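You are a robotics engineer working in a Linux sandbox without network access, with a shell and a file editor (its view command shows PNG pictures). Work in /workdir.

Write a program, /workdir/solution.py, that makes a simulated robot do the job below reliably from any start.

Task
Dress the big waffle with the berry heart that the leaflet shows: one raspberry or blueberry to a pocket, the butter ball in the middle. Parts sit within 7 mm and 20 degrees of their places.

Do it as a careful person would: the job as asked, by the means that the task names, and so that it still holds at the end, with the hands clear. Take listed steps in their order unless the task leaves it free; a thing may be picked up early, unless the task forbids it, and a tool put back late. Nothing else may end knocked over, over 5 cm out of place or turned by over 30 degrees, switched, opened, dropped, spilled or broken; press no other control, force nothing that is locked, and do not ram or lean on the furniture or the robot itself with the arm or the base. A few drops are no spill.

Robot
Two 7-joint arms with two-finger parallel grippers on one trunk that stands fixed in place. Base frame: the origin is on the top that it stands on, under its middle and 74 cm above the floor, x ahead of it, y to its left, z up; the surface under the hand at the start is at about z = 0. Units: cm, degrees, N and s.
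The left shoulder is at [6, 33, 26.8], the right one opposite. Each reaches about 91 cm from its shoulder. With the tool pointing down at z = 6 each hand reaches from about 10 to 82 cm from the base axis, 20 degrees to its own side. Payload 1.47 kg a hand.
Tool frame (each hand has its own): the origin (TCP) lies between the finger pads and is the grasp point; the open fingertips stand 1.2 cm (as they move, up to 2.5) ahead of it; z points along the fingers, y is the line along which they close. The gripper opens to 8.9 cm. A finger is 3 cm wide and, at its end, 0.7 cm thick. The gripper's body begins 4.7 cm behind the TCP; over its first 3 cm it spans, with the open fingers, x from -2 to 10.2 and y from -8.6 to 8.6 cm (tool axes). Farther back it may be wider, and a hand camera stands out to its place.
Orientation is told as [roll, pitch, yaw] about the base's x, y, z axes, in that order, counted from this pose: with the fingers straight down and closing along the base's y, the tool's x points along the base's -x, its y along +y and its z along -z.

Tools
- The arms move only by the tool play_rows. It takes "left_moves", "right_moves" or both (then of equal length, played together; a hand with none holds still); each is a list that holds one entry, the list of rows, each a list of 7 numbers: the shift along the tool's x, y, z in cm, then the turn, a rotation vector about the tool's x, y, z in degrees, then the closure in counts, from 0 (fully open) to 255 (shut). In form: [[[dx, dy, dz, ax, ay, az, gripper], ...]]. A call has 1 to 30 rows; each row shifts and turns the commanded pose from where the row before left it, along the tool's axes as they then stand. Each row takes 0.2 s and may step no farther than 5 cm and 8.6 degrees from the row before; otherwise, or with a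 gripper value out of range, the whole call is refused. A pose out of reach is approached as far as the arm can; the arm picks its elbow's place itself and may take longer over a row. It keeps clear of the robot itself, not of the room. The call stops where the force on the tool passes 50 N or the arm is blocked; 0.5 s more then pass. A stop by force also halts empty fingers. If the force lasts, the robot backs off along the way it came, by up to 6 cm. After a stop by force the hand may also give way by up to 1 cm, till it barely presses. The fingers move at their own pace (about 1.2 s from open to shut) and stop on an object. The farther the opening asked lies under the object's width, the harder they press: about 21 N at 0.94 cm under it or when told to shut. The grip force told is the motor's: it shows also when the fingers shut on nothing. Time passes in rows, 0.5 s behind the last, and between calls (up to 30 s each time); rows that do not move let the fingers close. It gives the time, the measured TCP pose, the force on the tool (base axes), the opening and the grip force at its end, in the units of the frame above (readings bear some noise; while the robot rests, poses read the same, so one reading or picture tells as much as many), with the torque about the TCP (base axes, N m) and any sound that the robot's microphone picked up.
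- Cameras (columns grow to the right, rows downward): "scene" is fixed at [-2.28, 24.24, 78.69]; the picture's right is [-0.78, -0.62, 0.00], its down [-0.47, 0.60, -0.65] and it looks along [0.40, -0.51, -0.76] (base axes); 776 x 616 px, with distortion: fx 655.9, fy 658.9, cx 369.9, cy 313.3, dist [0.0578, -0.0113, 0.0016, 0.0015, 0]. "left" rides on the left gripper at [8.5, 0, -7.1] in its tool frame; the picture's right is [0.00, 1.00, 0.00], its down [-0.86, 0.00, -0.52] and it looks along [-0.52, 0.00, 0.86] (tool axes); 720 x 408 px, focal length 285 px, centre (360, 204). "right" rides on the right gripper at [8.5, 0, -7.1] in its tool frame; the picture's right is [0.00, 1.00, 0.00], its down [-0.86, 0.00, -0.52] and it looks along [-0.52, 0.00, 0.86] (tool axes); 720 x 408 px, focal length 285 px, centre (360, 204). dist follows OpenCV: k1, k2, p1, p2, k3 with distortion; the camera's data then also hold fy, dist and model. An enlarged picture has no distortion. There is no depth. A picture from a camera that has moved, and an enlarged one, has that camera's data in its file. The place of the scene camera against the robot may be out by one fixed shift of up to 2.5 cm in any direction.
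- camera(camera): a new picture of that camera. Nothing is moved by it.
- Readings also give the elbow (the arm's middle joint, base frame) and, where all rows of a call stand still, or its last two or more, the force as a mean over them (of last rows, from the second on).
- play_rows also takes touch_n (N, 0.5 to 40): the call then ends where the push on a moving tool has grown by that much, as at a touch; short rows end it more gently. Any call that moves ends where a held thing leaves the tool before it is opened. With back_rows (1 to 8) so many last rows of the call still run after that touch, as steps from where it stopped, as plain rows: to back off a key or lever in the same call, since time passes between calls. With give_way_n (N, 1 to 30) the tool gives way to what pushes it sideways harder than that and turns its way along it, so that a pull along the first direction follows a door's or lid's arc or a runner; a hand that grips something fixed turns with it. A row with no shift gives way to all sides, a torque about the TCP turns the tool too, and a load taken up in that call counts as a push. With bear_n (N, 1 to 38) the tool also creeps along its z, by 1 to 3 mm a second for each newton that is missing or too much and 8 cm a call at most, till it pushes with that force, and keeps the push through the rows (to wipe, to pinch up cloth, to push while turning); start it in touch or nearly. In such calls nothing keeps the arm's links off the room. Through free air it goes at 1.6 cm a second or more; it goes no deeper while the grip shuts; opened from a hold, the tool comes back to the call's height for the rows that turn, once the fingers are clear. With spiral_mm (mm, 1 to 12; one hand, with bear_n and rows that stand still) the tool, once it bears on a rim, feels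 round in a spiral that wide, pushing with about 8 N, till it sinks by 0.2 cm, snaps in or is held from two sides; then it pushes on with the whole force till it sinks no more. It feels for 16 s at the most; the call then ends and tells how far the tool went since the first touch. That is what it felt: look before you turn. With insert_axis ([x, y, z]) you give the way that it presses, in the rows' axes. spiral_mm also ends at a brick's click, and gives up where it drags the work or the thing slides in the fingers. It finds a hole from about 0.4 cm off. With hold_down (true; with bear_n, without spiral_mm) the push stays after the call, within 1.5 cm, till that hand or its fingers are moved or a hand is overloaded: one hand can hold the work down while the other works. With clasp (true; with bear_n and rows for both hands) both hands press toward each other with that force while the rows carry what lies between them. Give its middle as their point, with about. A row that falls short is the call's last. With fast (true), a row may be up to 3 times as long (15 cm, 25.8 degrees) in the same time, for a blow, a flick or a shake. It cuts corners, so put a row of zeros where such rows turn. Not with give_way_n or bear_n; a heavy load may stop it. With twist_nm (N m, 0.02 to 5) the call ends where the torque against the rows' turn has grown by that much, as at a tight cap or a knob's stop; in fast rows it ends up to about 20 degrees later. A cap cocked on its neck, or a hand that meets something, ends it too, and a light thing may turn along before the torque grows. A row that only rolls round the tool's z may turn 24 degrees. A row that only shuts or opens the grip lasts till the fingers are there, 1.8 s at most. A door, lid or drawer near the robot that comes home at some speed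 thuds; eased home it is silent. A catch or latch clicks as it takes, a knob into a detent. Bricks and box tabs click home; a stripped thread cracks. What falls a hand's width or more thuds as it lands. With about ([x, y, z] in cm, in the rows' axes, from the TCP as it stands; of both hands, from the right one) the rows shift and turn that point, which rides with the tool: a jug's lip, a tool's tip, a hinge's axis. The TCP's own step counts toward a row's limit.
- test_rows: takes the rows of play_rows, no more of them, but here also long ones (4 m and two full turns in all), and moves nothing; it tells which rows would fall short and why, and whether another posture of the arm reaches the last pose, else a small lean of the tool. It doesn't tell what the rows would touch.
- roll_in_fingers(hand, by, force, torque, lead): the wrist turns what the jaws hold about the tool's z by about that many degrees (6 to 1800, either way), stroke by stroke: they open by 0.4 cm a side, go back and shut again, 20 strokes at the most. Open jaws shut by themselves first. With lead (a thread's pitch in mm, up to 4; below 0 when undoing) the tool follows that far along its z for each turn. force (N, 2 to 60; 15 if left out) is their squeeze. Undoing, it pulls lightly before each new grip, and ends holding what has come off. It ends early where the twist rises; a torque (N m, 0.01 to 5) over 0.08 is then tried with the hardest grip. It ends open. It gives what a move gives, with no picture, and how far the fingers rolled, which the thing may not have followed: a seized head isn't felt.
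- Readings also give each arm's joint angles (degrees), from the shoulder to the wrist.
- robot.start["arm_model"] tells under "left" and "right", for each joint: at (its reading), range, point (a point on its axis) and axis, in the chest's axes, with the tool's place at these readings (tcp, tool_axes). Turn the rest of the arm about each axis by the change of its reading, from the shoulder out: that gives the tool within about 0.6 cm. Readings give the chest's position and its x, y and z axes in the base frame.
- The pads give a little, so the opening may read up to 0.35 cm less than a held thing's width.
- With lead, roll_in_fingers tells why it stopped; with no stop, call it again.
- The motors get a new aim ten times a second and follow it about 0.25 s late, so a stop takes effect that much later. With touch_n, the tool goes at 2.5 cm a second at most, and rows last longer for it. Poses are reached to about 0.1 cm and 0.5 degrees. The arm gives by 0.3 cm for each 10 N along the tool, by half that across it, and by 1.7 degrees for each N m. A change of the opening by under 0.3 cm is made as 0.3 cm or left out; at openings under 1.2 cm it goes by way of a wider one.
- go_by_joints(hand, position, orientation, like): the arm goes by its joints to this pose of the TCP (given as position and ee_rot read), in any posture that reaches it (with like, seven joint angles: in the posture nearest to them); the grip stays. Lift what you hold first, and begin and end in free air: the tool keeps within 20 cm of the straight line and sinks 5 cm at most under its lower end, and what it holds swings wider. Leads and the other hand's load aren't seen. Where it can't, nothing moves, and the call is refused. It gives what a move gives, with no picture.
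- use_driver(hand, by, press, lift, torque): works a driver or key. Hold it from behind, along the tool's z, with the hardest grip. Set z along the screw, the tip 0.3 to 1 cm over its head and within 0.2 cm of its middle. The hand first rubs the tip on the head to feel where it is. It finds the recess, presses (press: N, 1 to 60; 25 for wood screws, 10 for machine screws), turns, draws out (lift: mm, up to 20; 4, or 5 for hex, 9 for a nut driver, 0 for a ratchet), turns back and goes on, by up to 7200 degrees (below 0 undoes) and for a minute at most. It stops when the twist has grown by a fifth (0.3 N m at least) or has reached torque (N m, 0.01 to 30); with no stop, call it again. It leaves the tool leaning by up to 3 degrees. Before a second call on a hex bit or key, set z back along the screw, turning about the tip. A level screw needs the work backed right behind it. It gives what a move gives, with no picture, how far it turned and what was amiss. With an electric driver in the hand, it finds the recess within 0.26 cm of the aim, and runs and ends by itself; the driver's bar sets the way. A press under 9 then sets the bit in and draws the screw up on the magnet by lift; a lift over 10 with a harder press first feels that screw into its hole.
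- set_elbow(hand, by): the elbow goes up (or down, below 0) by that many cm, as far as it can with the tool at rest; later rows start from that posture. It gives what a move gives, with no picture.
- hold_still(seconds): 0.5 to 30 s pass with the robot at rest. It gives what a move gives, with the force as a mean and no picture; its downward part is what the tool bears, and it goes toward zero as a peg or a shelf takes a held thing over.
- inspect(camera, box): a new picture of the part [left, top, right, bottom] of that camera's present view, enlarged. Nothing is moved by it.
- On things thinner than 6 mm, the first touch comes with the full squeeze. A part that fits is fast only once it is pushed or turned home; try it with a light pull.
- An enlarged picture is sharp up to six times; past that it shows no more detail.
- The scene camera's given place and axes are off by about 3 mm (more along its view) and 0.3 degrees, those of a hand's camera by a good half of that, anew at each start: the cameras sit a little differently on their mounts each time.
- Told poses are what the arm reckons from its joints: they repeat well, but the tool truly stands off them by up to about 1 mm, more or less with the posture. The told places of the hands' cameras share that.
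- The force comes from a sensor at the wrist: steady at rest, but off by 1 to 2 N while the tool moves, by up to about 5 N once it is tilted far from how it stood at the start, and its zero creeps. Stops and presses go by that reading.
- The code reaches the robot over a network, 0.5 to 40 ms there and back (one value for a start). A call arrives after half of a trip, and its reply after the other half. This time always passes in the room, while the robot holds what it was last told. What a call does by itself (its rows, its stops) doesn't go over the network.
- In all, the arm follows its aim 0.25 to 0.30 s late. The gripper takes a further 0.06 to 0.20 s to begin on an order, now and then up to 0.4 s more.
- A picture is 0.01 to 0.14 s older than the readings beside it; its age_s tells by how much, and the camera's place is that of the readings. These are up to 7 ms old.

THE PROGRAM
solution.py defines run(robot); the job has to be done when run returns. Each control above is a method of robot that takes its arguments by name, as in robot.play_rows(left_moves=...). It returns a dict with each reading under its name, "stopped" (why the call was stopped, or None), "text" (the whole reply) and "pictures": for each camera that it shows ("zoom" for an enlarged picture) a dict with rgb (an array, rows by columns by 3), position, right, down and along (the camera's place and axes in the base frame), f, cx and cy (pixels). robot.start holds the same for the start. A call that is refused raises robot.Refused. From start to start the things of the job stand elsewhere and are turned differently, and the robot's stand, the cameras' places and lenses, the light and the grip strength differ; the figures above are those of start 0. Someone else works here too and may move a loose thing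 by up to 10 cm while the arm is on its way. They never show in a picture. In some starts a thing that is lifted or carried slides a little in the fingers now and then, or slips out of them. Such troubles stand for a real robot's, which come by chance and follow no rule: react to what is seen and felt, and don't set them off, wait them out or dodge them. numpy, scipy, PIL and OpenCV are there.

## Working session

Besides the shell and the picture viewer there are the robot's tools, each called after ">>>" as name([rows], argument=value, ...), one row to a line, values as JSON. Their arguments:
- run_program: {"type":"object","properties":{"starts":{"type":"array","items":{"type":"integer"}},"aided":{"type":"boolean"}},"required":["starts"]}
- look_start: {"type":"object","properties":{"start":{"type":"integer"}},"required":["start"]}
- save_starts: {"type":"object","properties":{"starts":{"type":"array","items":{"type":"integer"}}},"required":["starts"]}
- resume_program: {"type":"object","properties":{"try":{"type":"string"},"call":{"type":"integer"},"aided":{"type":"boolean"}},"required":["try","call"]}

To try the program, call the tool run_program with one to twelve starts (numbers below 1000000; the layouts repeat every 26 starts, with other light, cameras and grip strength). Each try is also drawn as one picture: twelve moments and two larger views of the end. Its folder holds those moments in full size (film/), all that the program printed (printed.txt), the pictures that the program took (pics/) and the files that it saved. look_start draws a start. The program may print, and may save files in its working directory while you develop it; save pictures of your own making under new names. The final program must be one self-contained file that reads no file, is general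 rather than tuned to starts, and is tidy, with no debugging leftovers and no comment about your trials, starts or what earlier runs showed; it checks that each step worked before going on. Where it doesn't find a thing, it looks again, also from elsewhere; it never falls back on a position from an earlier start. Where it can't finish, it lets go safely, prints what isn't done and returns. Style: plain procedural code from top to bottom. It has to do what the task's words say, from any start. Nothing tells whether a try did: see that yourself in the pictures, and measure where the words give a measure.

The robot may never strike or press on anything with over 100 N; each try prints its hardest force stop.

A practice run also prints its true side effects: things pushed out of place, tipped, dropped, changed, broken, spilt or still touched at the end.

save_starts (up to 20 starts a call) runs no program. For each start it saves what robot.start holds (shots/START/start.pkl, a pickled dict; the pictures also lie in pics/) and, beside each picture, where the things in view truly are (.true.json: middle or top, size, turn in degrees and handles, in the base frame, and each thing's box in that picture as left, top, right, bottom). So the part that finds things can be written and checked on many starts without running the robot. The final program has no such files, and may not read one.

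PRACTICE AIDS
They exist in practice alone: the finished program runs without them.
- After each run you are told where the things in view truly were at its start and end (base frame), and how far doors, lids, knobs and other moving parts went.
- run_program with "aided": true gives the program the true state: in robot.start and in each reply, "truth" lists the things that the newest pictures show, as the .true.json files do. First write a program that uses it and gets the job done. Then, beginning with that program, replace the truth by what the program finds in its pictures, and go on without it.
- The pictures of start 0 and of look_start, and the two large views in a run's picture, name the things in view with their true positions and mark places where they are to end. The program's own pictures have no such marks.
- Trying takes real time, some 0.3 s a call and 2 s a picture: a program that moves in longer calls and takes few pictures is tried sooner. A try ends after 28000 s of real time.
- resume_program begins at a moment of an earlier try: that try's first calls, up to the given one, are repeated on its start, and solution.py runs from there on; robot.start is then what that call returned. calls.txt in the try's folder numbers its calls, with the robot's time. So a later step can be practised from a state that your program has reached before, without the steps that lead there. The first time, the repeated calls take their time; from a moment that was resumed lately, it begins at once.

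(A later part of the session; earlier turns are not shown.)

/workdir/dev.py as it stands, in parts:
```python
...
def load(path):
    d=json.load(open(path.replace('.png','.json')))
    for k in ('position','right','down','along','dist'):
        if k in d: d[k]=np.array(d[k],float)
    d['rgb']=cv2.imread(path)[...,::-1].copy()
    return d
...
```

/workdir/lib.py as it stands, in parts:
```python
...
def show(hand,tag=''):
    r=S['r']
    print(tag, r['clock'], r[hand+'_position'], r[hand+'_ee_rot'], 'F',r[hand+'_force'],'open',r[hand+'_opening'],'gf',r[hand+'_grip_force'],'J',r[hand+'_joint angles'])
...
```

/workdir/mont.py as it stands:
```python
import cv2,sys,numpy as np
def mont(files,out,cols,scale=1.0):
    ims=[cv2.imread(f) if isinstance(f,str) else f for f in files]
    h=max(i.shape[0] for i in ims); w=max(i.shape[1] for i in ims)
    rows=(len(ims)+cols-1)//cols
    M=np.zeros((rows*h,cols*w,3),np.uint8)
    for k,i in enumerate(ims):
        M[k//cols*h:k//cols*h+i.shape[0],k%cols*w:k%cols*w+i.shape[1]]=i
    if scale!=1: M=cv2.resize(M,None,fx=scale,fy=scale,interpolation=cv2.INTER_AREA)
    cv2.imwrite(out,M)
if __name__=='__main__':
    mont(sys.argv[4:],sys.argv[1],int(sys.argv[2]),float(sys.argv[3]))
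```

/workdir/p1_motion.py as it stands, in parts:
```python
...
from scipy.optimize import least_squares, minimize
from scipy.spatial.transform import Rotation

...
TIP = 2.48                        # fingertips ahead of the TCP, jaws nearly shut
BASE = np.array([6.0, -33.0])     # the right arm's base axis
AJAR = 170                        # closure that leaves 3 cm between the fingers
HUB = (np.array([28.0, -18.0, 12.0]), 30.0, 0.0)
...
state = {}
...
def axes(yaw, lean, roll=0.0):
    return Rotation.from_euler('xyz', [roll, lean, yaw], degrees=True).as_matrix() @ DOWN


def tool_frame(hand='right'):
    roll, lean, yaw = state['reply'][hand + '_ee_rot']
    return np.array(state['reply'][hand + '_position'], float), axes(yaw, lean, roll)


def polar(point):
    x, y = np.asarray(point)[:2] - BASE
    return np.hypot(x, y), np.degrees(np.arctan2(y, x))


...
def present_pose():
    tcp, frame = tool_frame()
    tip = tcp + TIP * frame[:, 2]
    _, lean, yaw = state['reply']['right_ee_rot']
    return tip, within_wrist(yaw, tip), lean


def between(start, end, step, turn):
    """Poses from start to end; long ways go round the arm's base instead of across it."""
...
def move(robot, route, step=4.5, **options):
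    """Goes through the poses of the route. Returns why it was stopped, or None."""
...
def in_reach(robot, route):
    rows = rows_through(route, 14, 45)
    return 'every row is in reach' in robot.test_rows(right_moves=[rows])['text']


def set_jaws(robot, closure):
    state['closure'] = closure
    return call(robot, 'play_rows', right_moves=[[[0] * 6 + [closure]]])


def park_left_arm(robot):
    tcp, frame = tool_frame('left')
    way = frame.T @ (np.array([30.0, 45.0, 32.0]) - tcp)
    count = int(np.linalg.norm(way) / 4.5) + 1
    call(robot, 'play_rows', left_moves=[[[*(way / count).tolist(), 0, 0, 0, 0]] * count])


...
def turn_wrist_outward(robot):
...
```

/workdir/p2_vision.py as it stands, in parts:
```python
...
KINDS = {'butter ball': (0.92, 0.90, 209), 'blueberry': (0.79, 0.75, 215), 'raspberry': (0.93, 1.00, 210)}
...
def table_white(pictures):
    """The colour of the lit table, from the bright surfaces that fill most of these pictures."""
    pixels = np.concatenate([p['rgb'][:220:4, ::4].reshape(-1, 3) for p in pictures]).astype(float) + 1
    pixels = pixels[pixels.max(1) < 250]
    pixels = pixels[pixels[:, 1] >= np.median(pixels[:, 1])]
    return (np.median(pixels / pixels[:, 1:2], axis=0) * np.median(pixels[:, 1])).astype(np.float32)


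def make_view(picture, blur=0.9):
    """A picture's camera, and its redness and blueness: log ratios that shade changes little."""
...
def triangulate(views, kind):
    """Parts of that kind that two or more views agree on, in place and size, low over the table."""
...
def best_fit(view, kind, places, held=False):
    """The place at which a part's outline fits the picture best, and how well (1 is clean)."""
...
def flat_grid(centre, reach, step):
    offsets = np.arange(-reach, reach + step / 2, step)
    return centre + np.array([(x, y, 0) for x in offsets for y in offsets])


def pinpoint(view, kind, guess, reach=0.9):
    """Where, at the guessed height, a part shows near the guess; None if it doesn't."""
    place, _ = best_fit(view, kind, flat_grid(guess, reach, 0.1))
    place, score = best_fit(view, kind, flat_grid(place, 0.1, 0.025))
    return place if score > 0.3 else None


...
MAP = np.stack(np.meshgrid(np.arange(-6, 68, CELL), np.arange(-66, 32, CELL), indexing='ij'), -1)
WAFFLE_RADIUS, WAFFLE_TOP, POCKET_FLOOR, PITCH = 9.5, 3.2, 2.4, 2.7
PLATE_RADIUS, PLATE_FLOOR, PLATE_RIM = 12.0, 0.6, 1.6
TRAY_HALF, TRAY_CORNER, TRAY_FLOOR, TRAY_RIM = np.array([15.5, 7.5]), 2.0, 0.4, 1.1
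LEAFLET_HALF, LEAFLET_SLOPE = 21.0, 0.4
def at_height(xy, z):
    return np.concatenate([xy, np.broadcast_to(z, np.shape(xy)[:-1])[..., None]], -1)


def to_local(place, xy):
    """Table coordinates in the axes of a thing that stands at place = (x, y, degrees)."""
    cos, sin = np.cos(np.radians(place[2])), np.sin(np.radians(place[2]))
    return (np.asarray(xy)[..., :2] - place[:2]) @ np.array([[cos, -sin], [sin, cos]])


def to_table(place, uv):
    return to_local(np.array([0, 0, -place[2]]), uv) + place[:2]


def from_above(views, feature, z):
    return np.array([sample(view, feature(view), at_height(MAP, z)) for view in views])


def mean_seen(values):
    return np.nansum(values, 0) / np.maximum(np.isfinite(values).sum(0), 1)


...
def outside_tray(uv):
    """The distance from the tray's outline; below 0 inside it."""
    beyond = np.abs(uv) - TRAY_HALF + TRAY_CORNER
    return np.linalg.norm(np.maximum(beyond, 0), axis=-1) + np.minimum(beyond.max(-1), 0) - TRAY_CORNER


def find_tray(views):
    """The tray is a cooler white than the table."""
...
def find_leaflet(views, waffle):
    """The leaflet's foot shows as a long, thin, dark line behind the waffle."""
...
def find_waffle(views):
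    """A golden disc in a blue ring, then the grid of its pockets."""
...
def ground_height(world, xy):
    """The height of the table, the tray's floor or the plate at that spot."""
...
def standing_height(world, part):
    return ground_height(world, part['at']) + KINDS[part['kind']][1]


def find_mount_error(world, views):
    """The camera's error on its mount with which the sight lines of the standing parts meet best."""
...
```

```bash
cd /workdir && sed -i 's/PA\[0\]/1.06/; s/PA\[1\]/0.88/' p2_vision.py && cat > p3_plan.py <<'EOF'


# ---------------------------------------------------------------- planning
# The heart, in the leaflet's order: kind, pockets away from the robot, pockets to the left.
HEART = [('butter ball', 0, 0),
         ('blueberry', 0, 1), ('blueberry', 0, -1), ('blueberry', 1, 1), ('blueberry', 1, -1), ('blueberry', -1, 0),
         ('raspberry', 1, 0), ('raspberry', 2, 1), ('raspberry', 2, -1), ('raspberry', 1, 2), ('raspberry', 1, -2),
         ('raspberry', 0, 2), ('raspberry', 0, -2), ('raspberry', -1, 1), ('raspberry', -1, -1), ('raspberry', -2, 0)]
TRAVEL = 7.5      # fingertip height at which a held part clears the dressed waffle
BITE = 0.22       # how far the fingertips reach past a part's middle


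def pocket_place(world, pocket, kind):
    return at_height(to_table(world['waffle'], np.array(pocket) * PITCH), POCKET_FLOOR + KINDS[kind][1])


def ring(centre, radius, z):
    turn = np.linspace(0, 2 * np.pi, int(radius * 14), endpoint=False)
    return at_height(centre[:2] + radius * np.c_[np.cos(turn), np.sin(turn)], z)


def leaflet_points(world):
    along, up = np.meshgrid(np.arange(-LEAFLET_HALF - 3, LEAFLET_HALF + 4, 2), np.arange(0, 30, 2))
    return at_height(to_table(world['leaflet'], np.stack([up * LEAFLET_SLOPE, along], -1)), up).reshape(-1, 3)


def obstacles(world, near, ignore=None):
    """Balls (x, y, z, radius) that stand for what the hand must not touch around that spot."""
    waffle = world['waffle']
    groups = [(np.array([part['at']]), KINDS[part['kind']][0]) for part in world['parts'] if part is not ignore]
    groups += [(ring(waffle, PLATE_RADIUS - 0.1, PLATE_RIM - 0.2), 0.25),
               (ring(waffle, PLATE_RADIUS - 1.0, PLATE_RIM - 0.6), 0.2), (world['clutter'], 0.3)]
    groups += [(ring(waffle, radius, WAFFLE_TOP - 0.6), 0.45) for radius in WAFFLE_RADIUS - np.arange(0.4, 9, 1.5)]
    groups += [(ring(waffle, WAFFLE_RADIUS - 0.4, WAFFLE_TOP - 1.5), 0.45)]
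    if world['tray'] is not None:
        edge = MAP[np.abs(outside_tray(to_local(world['tray'], MAP)) + 0.3) < 0.11][::2]
        groups.append((at_height(edge, TRAY_RIM - 0.3), 0.3))
    balls = np.vstack([np.c_[points, np.full(len(points), radius)] for points, radius in groups])
    balls = balls[np.linalg.norm(balls[:, :2] - near[:2], axis=1) < 13]
    leaflet = leaflet_points(world)
    return np.vstack([balls, np.c_[leaflet, np.full(len(leaflet), 1.5)]])


def clearance(pose, balls, gap=3.0):
    """The room between the hand, its fingers that far apart, and the nearest of these balls."""
    tip, yaw, lean = pose
    x, y, z = ((balls[:, :3] - tip) @ axes(yaw, lean)).T
    y, back = np.abs(y), -z
    # x from, x to, y from, y to, rounding, behind the tips from, to
    pieces = np.array([(-1.5, 1.5, 0.7, gap / 2 + 0.75, 0, 0, 2.1), (-1.5, 1.5, 0.7, gap / 2 + 1.8, 0, 2.1, 4.6),
                       (-2, 2, 0, 5.8, 0, 4.6, 10.2), (0, 10.3, 0, 2, 0, 7.2, 11.5), (0, 0, 0, 1.5, 4.2, 10.2, 21),
                       (0, 0, 0, 0, 8, 21, 24), (0, 0, 0, 0, 11.5, 24, 31)]).T[..., None]
    across = np.hypot(x - np.clip(x, pieces[0], pieces[1]), y - np.clip(y, pieces[2], pieces[3])) - pieces[4]
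    distance = np.hypot(np.maximum(across, 0), back - np.clip(back, pieces[5], pieces[6]))
    return (distance.min(0) - balls[:, 3]).min()


def strain(pose):
    """A rough measure of how far a pose lies outside what the arm can take; 0 inside."""
    tip, yaw, lean = pose
    frame = axes(yaw, lean)
    wrist = polar(tip - 27.2 * frame[:, 2])[0] + 7.6 * frame[2, 2] ** 2
    hand = tip + np.array([(1.5, 0, 0), (-1.5, 0, 0), (0, 5, -6), (0, -5, -6), (10, 0, -9), (0, 0, -20)]) @ frame.T
    to_base = np.linalg.norm(hand[:, :2] - BASE, axis=1) - [7.3, 7.3, 9, 9, 9, 13]
    to_post = np.linalg.norm(hand[:, :2], axis=1) - [5, 5, 7, 7, 7, 9]
    roll = abs(yaw - polar(tip)[1] - 32)
    return sum(max(0, over) for over in (wrist - 61, 21 - wrist, -to_base.min(), -to_post.min(), (roll - 150) / 8))


def backed_off(pose, distance):
    tip, yaw, lean = pose
    return tip - distance * axes(yaw, lean)[:, 2], yaw, lean


def hover_for(pose):
    return backed_off(pose, max(6.0, TRAVEL - pose[0][2]) if pose[0][2] < 2.5 or pose[2] else TRAVEL - pose[0][2])


def raised(pose):
    return np.array([*pose[0][:2], max(pose[0][2], TRAVEL)]), pose[1], pose[2]


def drawn_in(pose):
    """The pose moved to where the hand has room to turn."""
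    radius, angle = polar(pose[0])
    radius, angle = np.clip(radius, 24, 30 if pose[2] else 34), np.radians(np.clip(angle, -20, 55))
    tip = at_height(BASE + radius * np.array([np.cos(angle), np.sin(angle)]), max(pose[0][2], TRAVEL + 1))
    return tip, pose[1], pose[2]


def find_route(robot, world, goal, then=()):
    """A way to the goal that the arm can go, clear of the leaflet, and from there on through `then`."""
    start = present_pose()
    balls = np.c_[leaflet_points(world), np.full(len(leaflet_points(world)), 1.0)]
    level = [(drawn_in(pose)[0], pose[1], 0.0) for pose in (start, goal)]
    found = None
    for middle in ([drawn_in(start), *level, drawn_in(goal)], []):
        route = [raised(start), *middle, raised(goal), goal]
        poses = [pose for a, b in zip(route, route[1:]) for pose in between(a, b, 3, 15)]
        ends = min(0, clearance(start, balls), clearance(goal, balls))
        if min(clearance(pose, balls) for pose in poses) < ends - 0.3 or not in_reach(robot, [*route, *then]):
            break
        found = route
    return found


def holding_pose(place, yaw, lean, offset):
    """The pose in which a part at `offset` (tool axes, from the fingertips) is at that place."""
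    return place - axes(yaw, lean) @ offset, yaw, lean


def crowding(room):
    return 2.5 * np.clip(0.7 - room, 0, None) + 12 * np.clip(0.2 - room, 0, None)


def grasp_choices(world, part):
    """(yaw, lean, offset) of the grasps of a part, the best first."""
    balls = obstacles(world, part['at'], part)
    slope = np.radians(polar(part['at'])[1])
    choices = []
    for yaw in np.degrees(slope) + np.arange(-135, 196, 15):
        for lean, along, bite in [(0, 0, BITE), (0, 0.8, BITE), (0, -0.8, BITE), (-12, 0.6, BITE), (-24, 0.9, BITE),
                                  (15, -0.6, BITE), (30, -0.9, BITE), (45, -1.0, 0.18), (55, -1.0, 0.12),
                                  (52, -0.85, 0.04)]:
            offset = np.array([along, 0, -bite])
            pose = holding_pose(part['at'], yaw, lean, offset)
            room = min(clearance(pose, balls), clearance(backed_off(pose, 3), balls))
            cost = crowding(room) + 0.8 * strain(pose) + 0.6 * abs(along) + abs(yaw + 30) / 250
            cost += (2.0 + abs(lean) / 40 + 8 * (BITE - bite)) if lean else 0
            if room > -0.25:
                choices.append((cost, yaw, lean, offset))
    return [choice[1:] for choice in sorted(choices, key=lambda choice: choice[0])]


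def free_spots(world, ignore=None):
    """Places on the bare table or tray, in easy reach, those with the most room first."""
    spots = []
    for xy in MAP[::8, ::8].reshape(-1, 2):
        radius, angle = polar(xy)
        if 22 < radius < 40 and -20 < angle < 62 and np.linalg.norm(xy - world['waffle'][:2]) > PLATE_RADIUS + 3:
            spots.append(xy)
    balls = np.vstack([obstacles(world, xy, ignore) for xy in spots[::40] + spots[-1:]])
    room = [min(5, (np.linalg.norm(balls[:, :2] - xy, axis=1) - balls[:, 3]).min()) - abs(polar(xy)[0] - 29) / 12
            for xy in spots]
    return [spots[k] for k in np.argsort(room)[::-1]]
EOF
cat > p4_job.py <<'EOF'


# ---------------------------------------------------------------- looking about
LOOKOUTS = [((31, -38, 15), 0, 10), ((33, -16, 15), 0, 5), ((33, 4, 15), 0, 5), ((21, -9, 16), 75, 10),
            ((37, 4, 20), 180, 20), ((24, 7, 20), 180, 5), ((16, -9, 19), 180, 5), ((22, -18, 18), 130, 0),
            ((35, -24, 20), 180, 20)]
MORE_LOOKOUTS = [((24, -46, 16), -60, 0), ((36, -32, 14), 20, 10), ((38, -8, 14), -20, 5), ((26, 12, 15), 90, 0),
                 ((16, 10, 16), 200, 0), ((14, -14, 14), 215, 0), ((28, -8, 14), -80, 10)]


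def snap(robot):
    return robot.camera(camera='right')['pictures']['right']


def pictures_from(robot, lookouts):
    pictures = []
    for tip, yaw, lean in lookouts:
        tip = np.array(tip, float)
        high = np.array([*present_pose()[0][:2], max(present_pose()[0][2], 12)]), *present_pose()[1:]
        move(robot, [high, (tip, yaw, lean)] if pictures else [raised(present_pose()), drawn_in(high), (tip, yaw, lean)])
        pictures.append(snap(robot))
    return pictures


def find_clutter(world, views):
    """Points on whatever else lies about: spots that no view shows as bare table or tray."""
    def bare(view):
        return 1.0 * ((view['light'] > 0.36) & (np.abs(view['red']) < 0.2) & (np.abs(view['blue']) < 0.3))

    seen = from_above(views, bare, 0.7)
    taken = (np.nansum(seen, 0) < 0.5) & (np.isfinite(seen).sum(0) > 1)
    taken &= np.linalg.norm(MAP - world['waffle'][:2], axis=-1) > PLATE_RADIUS + 1.5
    taken &= (np.linalg.norm(MAP - BASE, axis=-1) > 14) & (MAP[..., 0] > 9)
    taken &= to_local(world['leaflet'], MAP)[..., 0] < -0.5
    for part in world['parts']:
        taken &= np.linalg.norm(MAP - part['at'][:2], axis=-1) > 2.0
    taken = cv2.morphologyEx(taken.astype(np.uint8), cv2.MORPH_OPEN, np.ones((5, 5)))
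    return at_height(MAP[::3, ::3][taken[::3, ::3] > 0], 1.4)


def understand(pictures):
    """What these pictures show: the parts, the waffle, the tray, the leaflet and the clutter."""
    first = 'white' not in state
    if first:
        state['white'] = table_white(pictures)
    views = [make_view(picture) for picture in pictures]
    world = {'waffle': find_waffle(views), 'tray': find_tray(views),
             'parts': [part for kind in KINDS for part in triangulate(views, kind)]}
    if world['waffle'] is None:
        return None
    if first:
        state['mount'] = find_mount_error(world, views)
        return understand(pictures)
    for part in world['parts']:
        pocket = tuple(np.rint(to_local(world['waffle'], part['at']) / PITCH).astype(int).tolist())
        if np.linalg.norm(part['at'] - pocket_place(world, pocket, part['kind'])) < 0.6 and np.hypot(*pocket) < 3.3:
            part['pocket'] = pocket
            part['at'][2] = pocket_place(world, pocket, part['kind'])[2]
        elif abs(part['at'][2] - standing_height(world, part)) < 0.45:
            part['at'][2] = standing_height(world, part)
    world['leaflet'] = find_leaflet(views, world['waffle'])
    world['clutter'] = find_clutter(world, views)
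    return world


def missing(world):
    kinds = [part['kind'] for part in world['parts']]
    return [kind for kind in KINDS if kinds.count(kind) < sum(entry[0] == kind for entry in HEART)]


def survey(robot):
    set_jaws(robot, AJAR)
    pictures = pictures_from(robot, LOOKOUTS)
    world = understand(pictures)
    if world is None or missing(world):
        world = understand(pictures + pictures_from(robot, MORE_LOOKOUTS))
    return world


# ---------------------------------------------------------------- handling
def holds():
    return state['reply']['right_grip_force'] > 0.9


def closure_for(gap):
    return int(round(255 * (1 - gap / 8.88)))


def creep(robot, pose):
    """Goes the last of the way gently, and says whether it got there without running into anything."""
    if not move(robot, [backed_off(pose, 2.0)], step=0.5, touch_n=5):
        move(robot, [pose], step=0.2, touch_n=3.5)
    return np.linalg.norm(present_pose()[0] - pose[0]) < 0.35


def held_offset(view, kind, expected):
    """Where the part sits between the fingers (tool axes, from the tips); None if it doesn't show."""
    tcp, frame = tool_frame()
    tip = tcp + TIP * frame[:, 2]
    offsets = flat_grid(expected, 1.4, 0.04)
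    offsets = offsets[np.abs(offsets[:, 1] - expected[1]) < 0.3]
    place, score = best_fit(view, kind, tip + offsets @ frame.T, held=True)
    return (place - tip) @ frame if score > 0.15 else None


def pick(robot, world, part):
    """Picks the part up. Returns its offset in the fingers, or None with empty fingers."""
    for yaw, lean, offset in grasp_choices(world, part)[:120]:
        grasp = holding_pose(part['at'], yaw, lean, offset)
        route = find_route(robot, world, hover_for(grasp), [grasp])
        if route:
            break
    else:
        return None
    state['closure'] = AJAR
    if move(robot, route):
        return None
    place = pinpoint(make_view(snap(robot)), part['kind'], part['at'])
    if place is None:
        return None
    part['at'] = place
    grasp = holding_pose(place, yaw, lean, offset)
    if creep(robot, grasp):
        set_jaws(robot, KINDS[part['kind']][2])
    if not holds():
        set_jaws(robot, AJAR)
    tcp, frame = tool_frame()
    offset = (place - tcp) @ frame - [0, 0, TIP]
    move(robot, [backed_off(grasp, 1.5), hover_for(grasp)], step=1.5)
    return offset * [1, 0, 1] if holds() else None


def let_go(robot, pose):
    set_jaws(robot, closure_for(state['reply']['right_opening'] + 0.5))
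    move(robot, [backed_off(pose, 1.6)], step=0.5)
    move(robot, [hover_for(pose)])


def set_down(robot, world, part, offset):
    """Stands the held part on a free spot, from which it can be taken with the hand upright."""
    _, held_yaw, lean = present_pose()
    for xy in free_spots(world, part)[:60:3]:
        place = at_height(xy, ground_height(world, xy) + KINDS[part['kind']][1])
        balls = obstacles(world, place, part)
        poses = [holding_pose(place + [0, 0, 0.12], yaw, lean, offset) for yaw in polar(xy)[1] + np.arange(-120, 181, 30)]
        poses = [pose for pose in poses if clearance(pose, balls) > 0.5]
        for pose in sorted(poses, key=lambda pose: strain(pose) + abs(pose[1] - held_yaw) / 90)[:4]:
            route = find_route(robot, world, hover_for(pose), [pose])
            if route:
                if move(robot, route) or not holds():
                    return False
                creep(robot, pose)
                let_go(robot, pose)
                part['at'] = pinpoint(make_view(snap(robot)), part['kind'], place)
                return part['at'] is not None
    return False


def seating_pose(world, pocket, kind, yaw, offset):
    tip, yaw, lean = holding_pose(pocket_place(world, pocket, kind), yaw, 0.0, offset)
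    return np.array([*tip[:2], max(tip[2] + 0.1, WAFFLE_TOP + 0.18)]), yaw, lean


def put_in_pocket(robot, world, part, offset, pocket):
    kind = part['kind']
    balls = obstacles(world, pocket_place(world, pocket, kind), part)
    balls = balls[balls[:, 2] > WAFFLE_TOP - 0.3]
    poses = [seating_pose(world, pocket, kind, world['waffle'][2] + turn, offset) for turn in (0, -90, 90, 180)]
    held_yaw = present_pose()[1]
    for pose in sorted(poses, key=lambda pose: crowding(clearance(pose, balls, 2.3)) + abs(pose[1] - held_yaw) / 2000):
        route = find_route(robot, world, hover_for(pose), [pose])
        if route:
            break
    else:
        return set_down(robot, world, part, offset)
    if move(robot, route) or not holds():
        return False
    view = make_view(snap(robot))
    waffle, offset = find_waffle([view]), held_offset(view, kind, offset)
    if waffle is None or offset is None:
        return False
    world['waffle'] = waffle
    pose = seating_pose(world, pocket, kind, pose[1], offset * [1, 0, 1])
    creep(robot, pose)
    let_go(robot, pose)
    place = pinpoint(make_view(snap(robot)), kind, pocket_place(world, pocket, kind), 0.5)
    if place is None:
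        return False
    part.update(at=place, pocket=pocket)
    return True


def in_heart(part):
    return (part['kind'], *part.get('pocket', ())) in HEART


def run(robot):
    state.clear()
    state.update(reply=robot.start, closure=AJAR, mount=np.zeros(6))
    park_left_arm(robot)
    turn_wrist_outward(robot)
    world = survey(robot)
    for _ in range(40):
        filled = [part['pocket'] for part in world['parts'] if in_heart(part)]
        empty = [entry for entry in HEART if entry[1:] not in filled]
        if not empty:
            break
        kind, pocket = empty[0][0], empty[0][1:]
        loose = [part for part in world['parts'] if part['kind'] == kind and not in_heart(part)]
        if not loose:
            break
        part = min(loose, key=lambda part: np.linalg.norm(part['at'] - HUB[0]))
        offset = pick(robot, world, part)
        if offset is None:
            done = False
        elif abs(present_pose()[2]) > 4:
            done = set_down(robot, world, part, offset)
        else:
            done = put_in_pocket(robot, world, part, offset, pocket)
        if not done:
            world = survey(robot)
    move(robot, [raised(present_pose()), HUB])
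    snap(robot)
EOF
cat > dbg.py <<'EOF'


# ================= debugging wrappers
import time as _time, pickle as _pickle
np.set_printoptions(suppress=True, precision=2, linewidth=200)
_T = {'truth': None, 'log': []}
def _near(p, kind=None):
    T = [t for t in (_T['truth'] or []) if t['name'] in KINDS and kind in (None, t['name'])]
    if not T or p is None: return ''
    t = min(T, key=lambda t: np.linalg.norm(np.array(t['centre']) - p))
    return 'TRUE %s d=%s tilt=%s' % (t['centre'], np.array(t['centre']) - p, t['tilt'])
class _Spy:
    def __init__(s, r): s.r = r; s.start = r.start; s.Refused = r.Refused; s.tests = 0; s.n = 0
    def __getattr__(s, name):
        def f(**kw):
            r = getattr(s.r, name)(**kw)
            if name == 'test_rows': s.tests += 1
            if r.get('truth') and r.get('pictures'): _T['truth'] = r['truth']
            if r.get('pictures'):
                s.n += 1
                _T['log'].append((name, r.get('truth'), {k: state['reply'].get(k) for k in ('right_position', 'right_ee_rot', 'right_opening', 'clock')}))
            if r.get('stopped'): print('   STOPPED t=%s' % r['clock'], r['stopped'], r['right_position'], r['right_force'], r['right_opening'], r['right_grip_force'])
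            if name == 'play_rows' and ('sound' in r['text'].lower() or 'thud' in r['text']): print('   SOUND', [l for l in r['text'].split('\n') if 'sound' in l.lower() or 'thud' in l])
            return r
        return f
def _wrap(name, after):
    f = globals()[name]
    def g(*a, **k):
        r = f(*a, **k); after(r, *a, **k); return r
    globals()[name] = g
def _clock(): return 't=%.0f' % state['reply']['clock']
def _und(w, pictures):
    if w is None: print('no world'); return
    print(_clock(), 'WORLD', len(pictures), 'pics', len(w['parts']), 'parts', sum('pocket' in p for p in w['parts']), 'seated; waffle', w['waffle'], 'tray', w['tray'], 'leaflet', w['leaflet'], 'mount', state['mount'], 'clutter', len(w['clutter']))
_wrap('understand', _und)
_wrap('pinpoint', lambda r, view, kind, guess, *a: print('   pinpoint', kind, guess, '->', r, _near(r if r is not None else guess, kind)))
def _held(r, view, kind, expected, *a):
    tcp, frame = tool_frame(); tip = tcp + TIP * frame[:, 2]
    T = [t for t in (_T['truth'] or []) if t['name'] == kind]
    s = ''
    if T:
        t = min(T, key=lambda t: np.linalg.norm(np.array(t['centre']) - tip)); s = 'TRUE %s tilt %s' % ((t['centre'] - tip) @ frame, t['tilt'])
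    print('   held', expected, '->', r, s, 'gf', state['reply']['right_grip_force'], 'open', state['reply']['right_opening'])
_wrap('held_offset', _held)
_wrap('creep', lambda r, robot, pose: print('   creep', r, pose[0], 'yaw %.0f lean %.0f' % pose[1:], 'err', present_pose()[0] - pose[0], 'F', state['reply']['right_force']))
_wrap('pick', lambda r, robot, world, part, *a: print(_clock(), 'PICK', part['kind'], part['at'], '->', r, 'gf', state['reply']['right_grip_force'], 'open', state['reply']['right_opening'], 'tests', robot.tests))
_wrap('set_down', lambda r, robot, world, part, *a: print(_clock(), 'SET', part['kind'], part['at'], r, 'tests', robot.tests))
_wrap('put_in_pocket', lambda r, robot, world, part, offset, pocket: print(_clock(), 'PUT', part['kind'], pocket, r, 'waffle', world['waffle']))
_run = run
def run(robot):
    t0 = _time.time()
    try: _run(_Spy(robot))
    finally:
        _pickle.dump(_T['log'], open('log.pkl', 'wb'))
        print('END', _clock(), 'real %.0f' % (_time.time() - t0), [(t['name'][:4], t['tilt']) for t in (_T['truth'] or []) if t['tilt'] > 5])
EOF
cat > mk.sh <<'EOF'
#!/bin/bash
cat p1_motion.py p2_vision.py p2b_axis.py p3_plan.py p4_job.py > final.py
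if [ "$1" = final ]; then cp final.py solution.py; else cat final.py dbg.py > solution.py; fi
python3 -m py_compile solution.py && wc -l solution.py
EOF
chmod +x mk.sh; touch p2b_axis.py; ./mk.sh
cat > t11.py <<'EOF'
import pickle,glob,time,sys
from dev import load
from mont import mont
exec(open('final.py').read())
np.set_printoptions(suppress=True,linewidth=200,precision=2)
ims=[]
for d in sorted(glob.glob('runs/015*')):
    pics=[load(f) for f in sorted(glob.glob(d+'/pics/*_right.png'))[1:]]
    state.clear(); state.update(mount=np.zeros(6))
    w=understand(pics); print(d,len(w['parts']))
    im=np.full((370,490,3),255,np.uint8)
    def px(p): return int((32-p[1])*5),int((68-p[0])*5)
    for c in w['clutter']: cv2.circle(im,px(c),1,(0,0,0))
    for p in w['parts']:
        t=time.time(); ch=grasp_choices(w,p); 
        yaw,lean,off=ch[0]
        if lean or abs(off[0]): print('   ',p['at'],len(ch),round(yaw),lean,off,'%.2fs'%(time.time()-t))
        cv2.circle(im,px(p['at']),4,(0,0,255),-1)
    t=time.time(); f=free_spots(w); print(time.time()-t)
    for xy in f[:10]: cv2.circle(im,px(xy),2,(0,200,0),-1)
    for b in obstacles(w,np.array([30,-20,0])): cv2.circle(im,px(b),0,(255,0,0))
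    ims.append(im)
mont(ims,'v/s.png',3)
EOF
python3 t11.py
```

```text
904 solution.py
runs/015_start27 14
    [41.26 -1.42  1.3 ] 162 87 0 [-0.8   0.   -0.22] 0.09s
    [46.46 -6.16  1.4 ] 58 4 0 [-0.8   0.   -0.22] 0.08s
    [ 13.81 -24.31   1.  ] 230 3 0 [ 0.8   0.   -0.22] 0.08s
0.09793972969055176
runs/015_start32 16
    [43.33 -5.92  1.15] 79 -84 0 [ 0.8   0.   -0.22] 0.08s
    [ 15.94 -29.67   0.75] 230 169 -12 [ 0.6   0.   -0.22] 0.09s
    [  7.64 -20.66   0.75] 230 37 0 [ 0.8   0.   -0.22] 0.07s
    [51.41 -1.51  1.  ] 5 95 55 [-1.    0.   -0.12] 0.08s
    [ 46.28 -36.32   1.  ] 56 -5 0 [-0.8   0.   -0.22] 0.09s
0.11812496185302734
runs/015_start34 16
    [34.94 -0.76  1.15] 100 93 -24 [ 0.9   0.   -0.22] 0.09s
    [ 10.3  -24.92   0.75] 230 242 -12 [ 0.6   0.   -0.22] 0.07s
    [18.9  -7.29  1.4 ] 230 3 0 [ 0.8   0.   -0.22] 0.08s
    [ 46.15 -31.57   1.  ] 48 -13 0 [-0.8   0.   -0.22] 0.09s
0.10745978355407715
runs/015_start36 16
    [ 21.49 -12.49   0.75] 25 173 55 [-1.    0.   -0.12] 0.08s
    [35.58 -6.16  1.4 ] 213 87 0 [-0.8   0.   -0.22] 0.09s
    [23.83 -8.41  1.4 ] 230 -6 0 [ 0.8   0.   -0.22] 0.08s
    [28.87 -6.07  1.4 ] 222 95 0 [-0.8   0.   -0.22] 0.08s
    [ 10.6  -23.87   1.  ] 230 213 -12 [ 0.6   0.   -0.22] 0.07s
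0.10267829895019531
runs/015_start40 15
    [34.06 -6.89  1.4 ] 214 -77 0 [ 0.8   0.   -0.22] 0.09s
    [ 20.1  -13.56   1.  ] 197 -21 0 [-0.8   0.   -0.22] 0.08s
    [ 51.89 -11.1    1.4 ] 38 -4 0 [-0.8   0.   -0.22] 0.08s
    [ 15.22 -31.34   1.  ] 230 190 -12 [ 0.6   0.   -0.22] 0.08s
0.11001753807067871
runs/015_start44 16
    [46.21 12.26  1.3 ] 177 63 -24 [ 0.9   0.   -0.22] 0.09s
    [49.89 -0.89  1.  ] 25 81 0 [-0.8   0.   -0.22] 0.09s
    [49.7   4.37  1.4 ] 128 11 -12 [ 0.6   0.   -0.22] 0.08s
0.07399773597717285
runs/015_start46 16
    [49.74 -6.47  1.3 ] 123 -89 0 [ 0.8   0.   -0.22] 0.08s
    [ 22.   -20.71   0.75] 133 23 0 [-0.8   0.   -0.22] 0.08s
    [ 51.76 -26.49   1.  ] 46 -22 0 [-0.8   0.   -0.22] 0.09s
0.10808563232421875
runs/015_start51 15
    [50.34  0.45  1.4 ] 130 22 0 [-0.8   0.   -0.22] 0.09s
    [50.4  -7.35  1.4 ] 126 -60 0 [-0.8   0.   -0.22] 0.08s
0.08887577056884766
```

View /workdir/v/s.png

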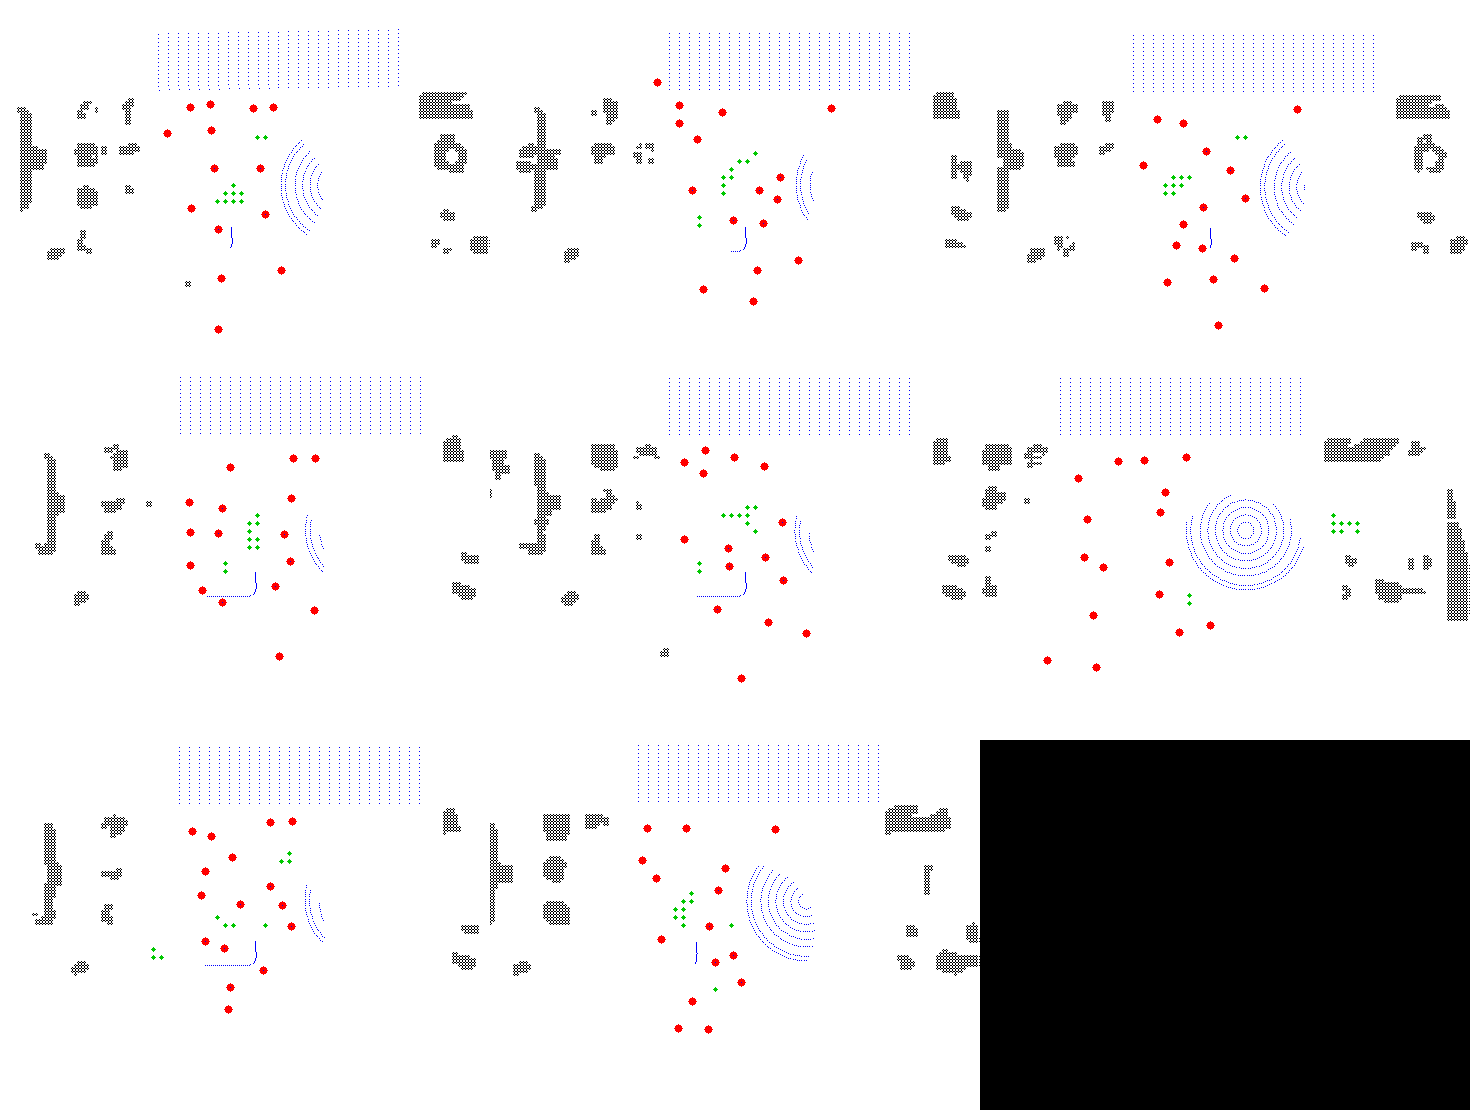

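```bash
cd /workdir && python3 - <<'EOF'
s=open('p3_plan.py').read()
s=s.replace('''        edge = MAP[np.abs(outside_tray(to_local(world['tray'], MAP)) + 0.3) < 0.11][::2]
        groups.append((at_height(edge, TRAY_RIM - 0.3), 0.3))
''','''        groups.append((at_height(to_table(world['tray'], tray_rim()), TRAY_RIM - 0.3), 0.3))
''')
s=s.replace('''def leaflet_points(world):
    along, up = np.meshgrid(np.arange(-LEAFLET_HALF - 3, LEAFLET_HALF + 4, 2), np.arange(0, 30, 2))
''','''def tray_rim():
    around = ring(np.zeros(2), 17, 0)[:, :2]
    inner = np.clip(around, TRAY_CORNER - TRAY_HALF, TRAY_HALF - TRAY_CORNER)
    return inner + (around - inner) / np.linalg.norm(around - inner, axis=1, keepdims=True) * (TRAY_CORNER - 0.3)


def leaflet_points(world):
    along, up = np.meshgrid(np.arange(-LEAFLET_HALF - 1, LEAFLET_HALF + 2, 2), np.arange(0, 30, 2))
''')
s=s.replace("around = ring(np.zeros(2), 17, 0)[:, :2]","around = ring(np.zeros(2), 1, 0, 240)[:, :2]\n    around = around / np.abs(around).max(1, keepdims=True) * TRAY_HALF")
s=s.replace('''def ring(centre, radius, z):
    turn = np.linspace(0, 2 * np.pi, int(radius * 14), endpoint=False)''','''def ring(centre, radius, z, count=None):
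    turn = np.linspace(0, 2 * np.pi, count or int(radius * 14), endpoint=False)''')
s=s.replace('''def obstacles(world, near, ignore=None):
    """Balls (x, y, z, radius) that stand for what the hand must not touch around that spot."""''','''def obstacles(world, near, ignore=None, reach=13):
    """Balls (x, y, z, radius) that stand for what the hand must not touch around that spot."""''').replace("axis=1) < 13]","axis=1) < reach]")
a=s.index("def free_spots")
s=s[:a]+'''def free_spots(world, ignore=None):
    """Places on the bare table or tray, on the parts' side of the waffle, the roomiest first."""
    spots = MAP[::6, ::6].reshape(-1, 2)
    radius = np.linalg.norm(spots - BASE, axis=1)
    spots = spots[(radius > 20) & (radius < 44) & (spots[:, 0] > 13) & (spots[:, 1] > world['waffle'][1])]
    balls = obstacles(world, HUB[0], ignore, 60)
    room = (cdist(spots, balls[:, :2]) - balls[:, 3]).min(1)
    awkward = np.abs(np.linalg.norm(spots - BASE, axis=1) - 29) / 10 + np.clip(spots[:, 0] - 34, 0, None) / 5
    return spots[np.argsort(awkward - np.minimum(room, 4.5))]
'''
open('p3_plan.py','w').write(s)
s=open('p1_motion.py').read()
s=s.replace("from scipy.spatial.transform","from scipy.spatial.distance import cdist\nfrom scipy.spatial.transform")
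open('p1_motion.py','w').write(s)
s=open('p4_job.py').read()
a=s.index("    def bare(view):"); b=s.index("    taken &= np.linalg.norm(MAP - world['waffle']")
s=s[:a]+'''    def bareness(view):
        return view['light'] * ((np.abs(view['red']) < 0.25) & (np.abs(view['blue']) < 0.4))

    seen = from_above(views, bareness, 0.7)
    brightest = np.nan_to_num(np.fmax.reduce(seen)).astype(np.float32)
    around = cv2.morphologyEx(brightest, cv2.MORPH_CLOSE, np.ones((45, 45)))
    taken = (brightest < 0.66 * around + 0.02) & (np.isfinite(seen).sum(0) > 1)
'''+s[b:]
open('p4_job.py','w').write(s)
EOF
./mk.sh; sed -i 's/obstacles(w,np.array(\[30,-20,0\]))/obstacles(w,np.array([30,-20,0]),None,60)/' t11.py
cat >> t11.py <<'EOF'
views=[make_view(p) for p in pics]
def dark_line(light):
    return np.clip(np.minimum(np.roll(light, 3, 0), np.roll(light, -3, 0)) / light - 1, 0, 0.15) / 0.15
lines = mean_seen(np.array([dark_line(m) for m in from_above(views, lambda v: v['light'], 0.1)]))
ims.append(np.dstack([(lines[::-1,::-1]*255).astype(np.uint8)]*3))
mont(ims,'v/s.png',3)
EOF
python3 t11.py | grep -v "^    "
```

```text
911 solution.py
runs/015_start27 14
0.01307368278503418
runs/015_start32 16
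0.010728120803833008
runs/015_start34 16
0.01135110855102539
runs/015_start36 16
0.01062464714050293
runs/015_start40 15
0.011119604110717773
runs/015_start44 16
0.007605075836181641
runs/015_start46 16
0.009789705276489258
runs/015_start51 15
0.009770393371582031
```

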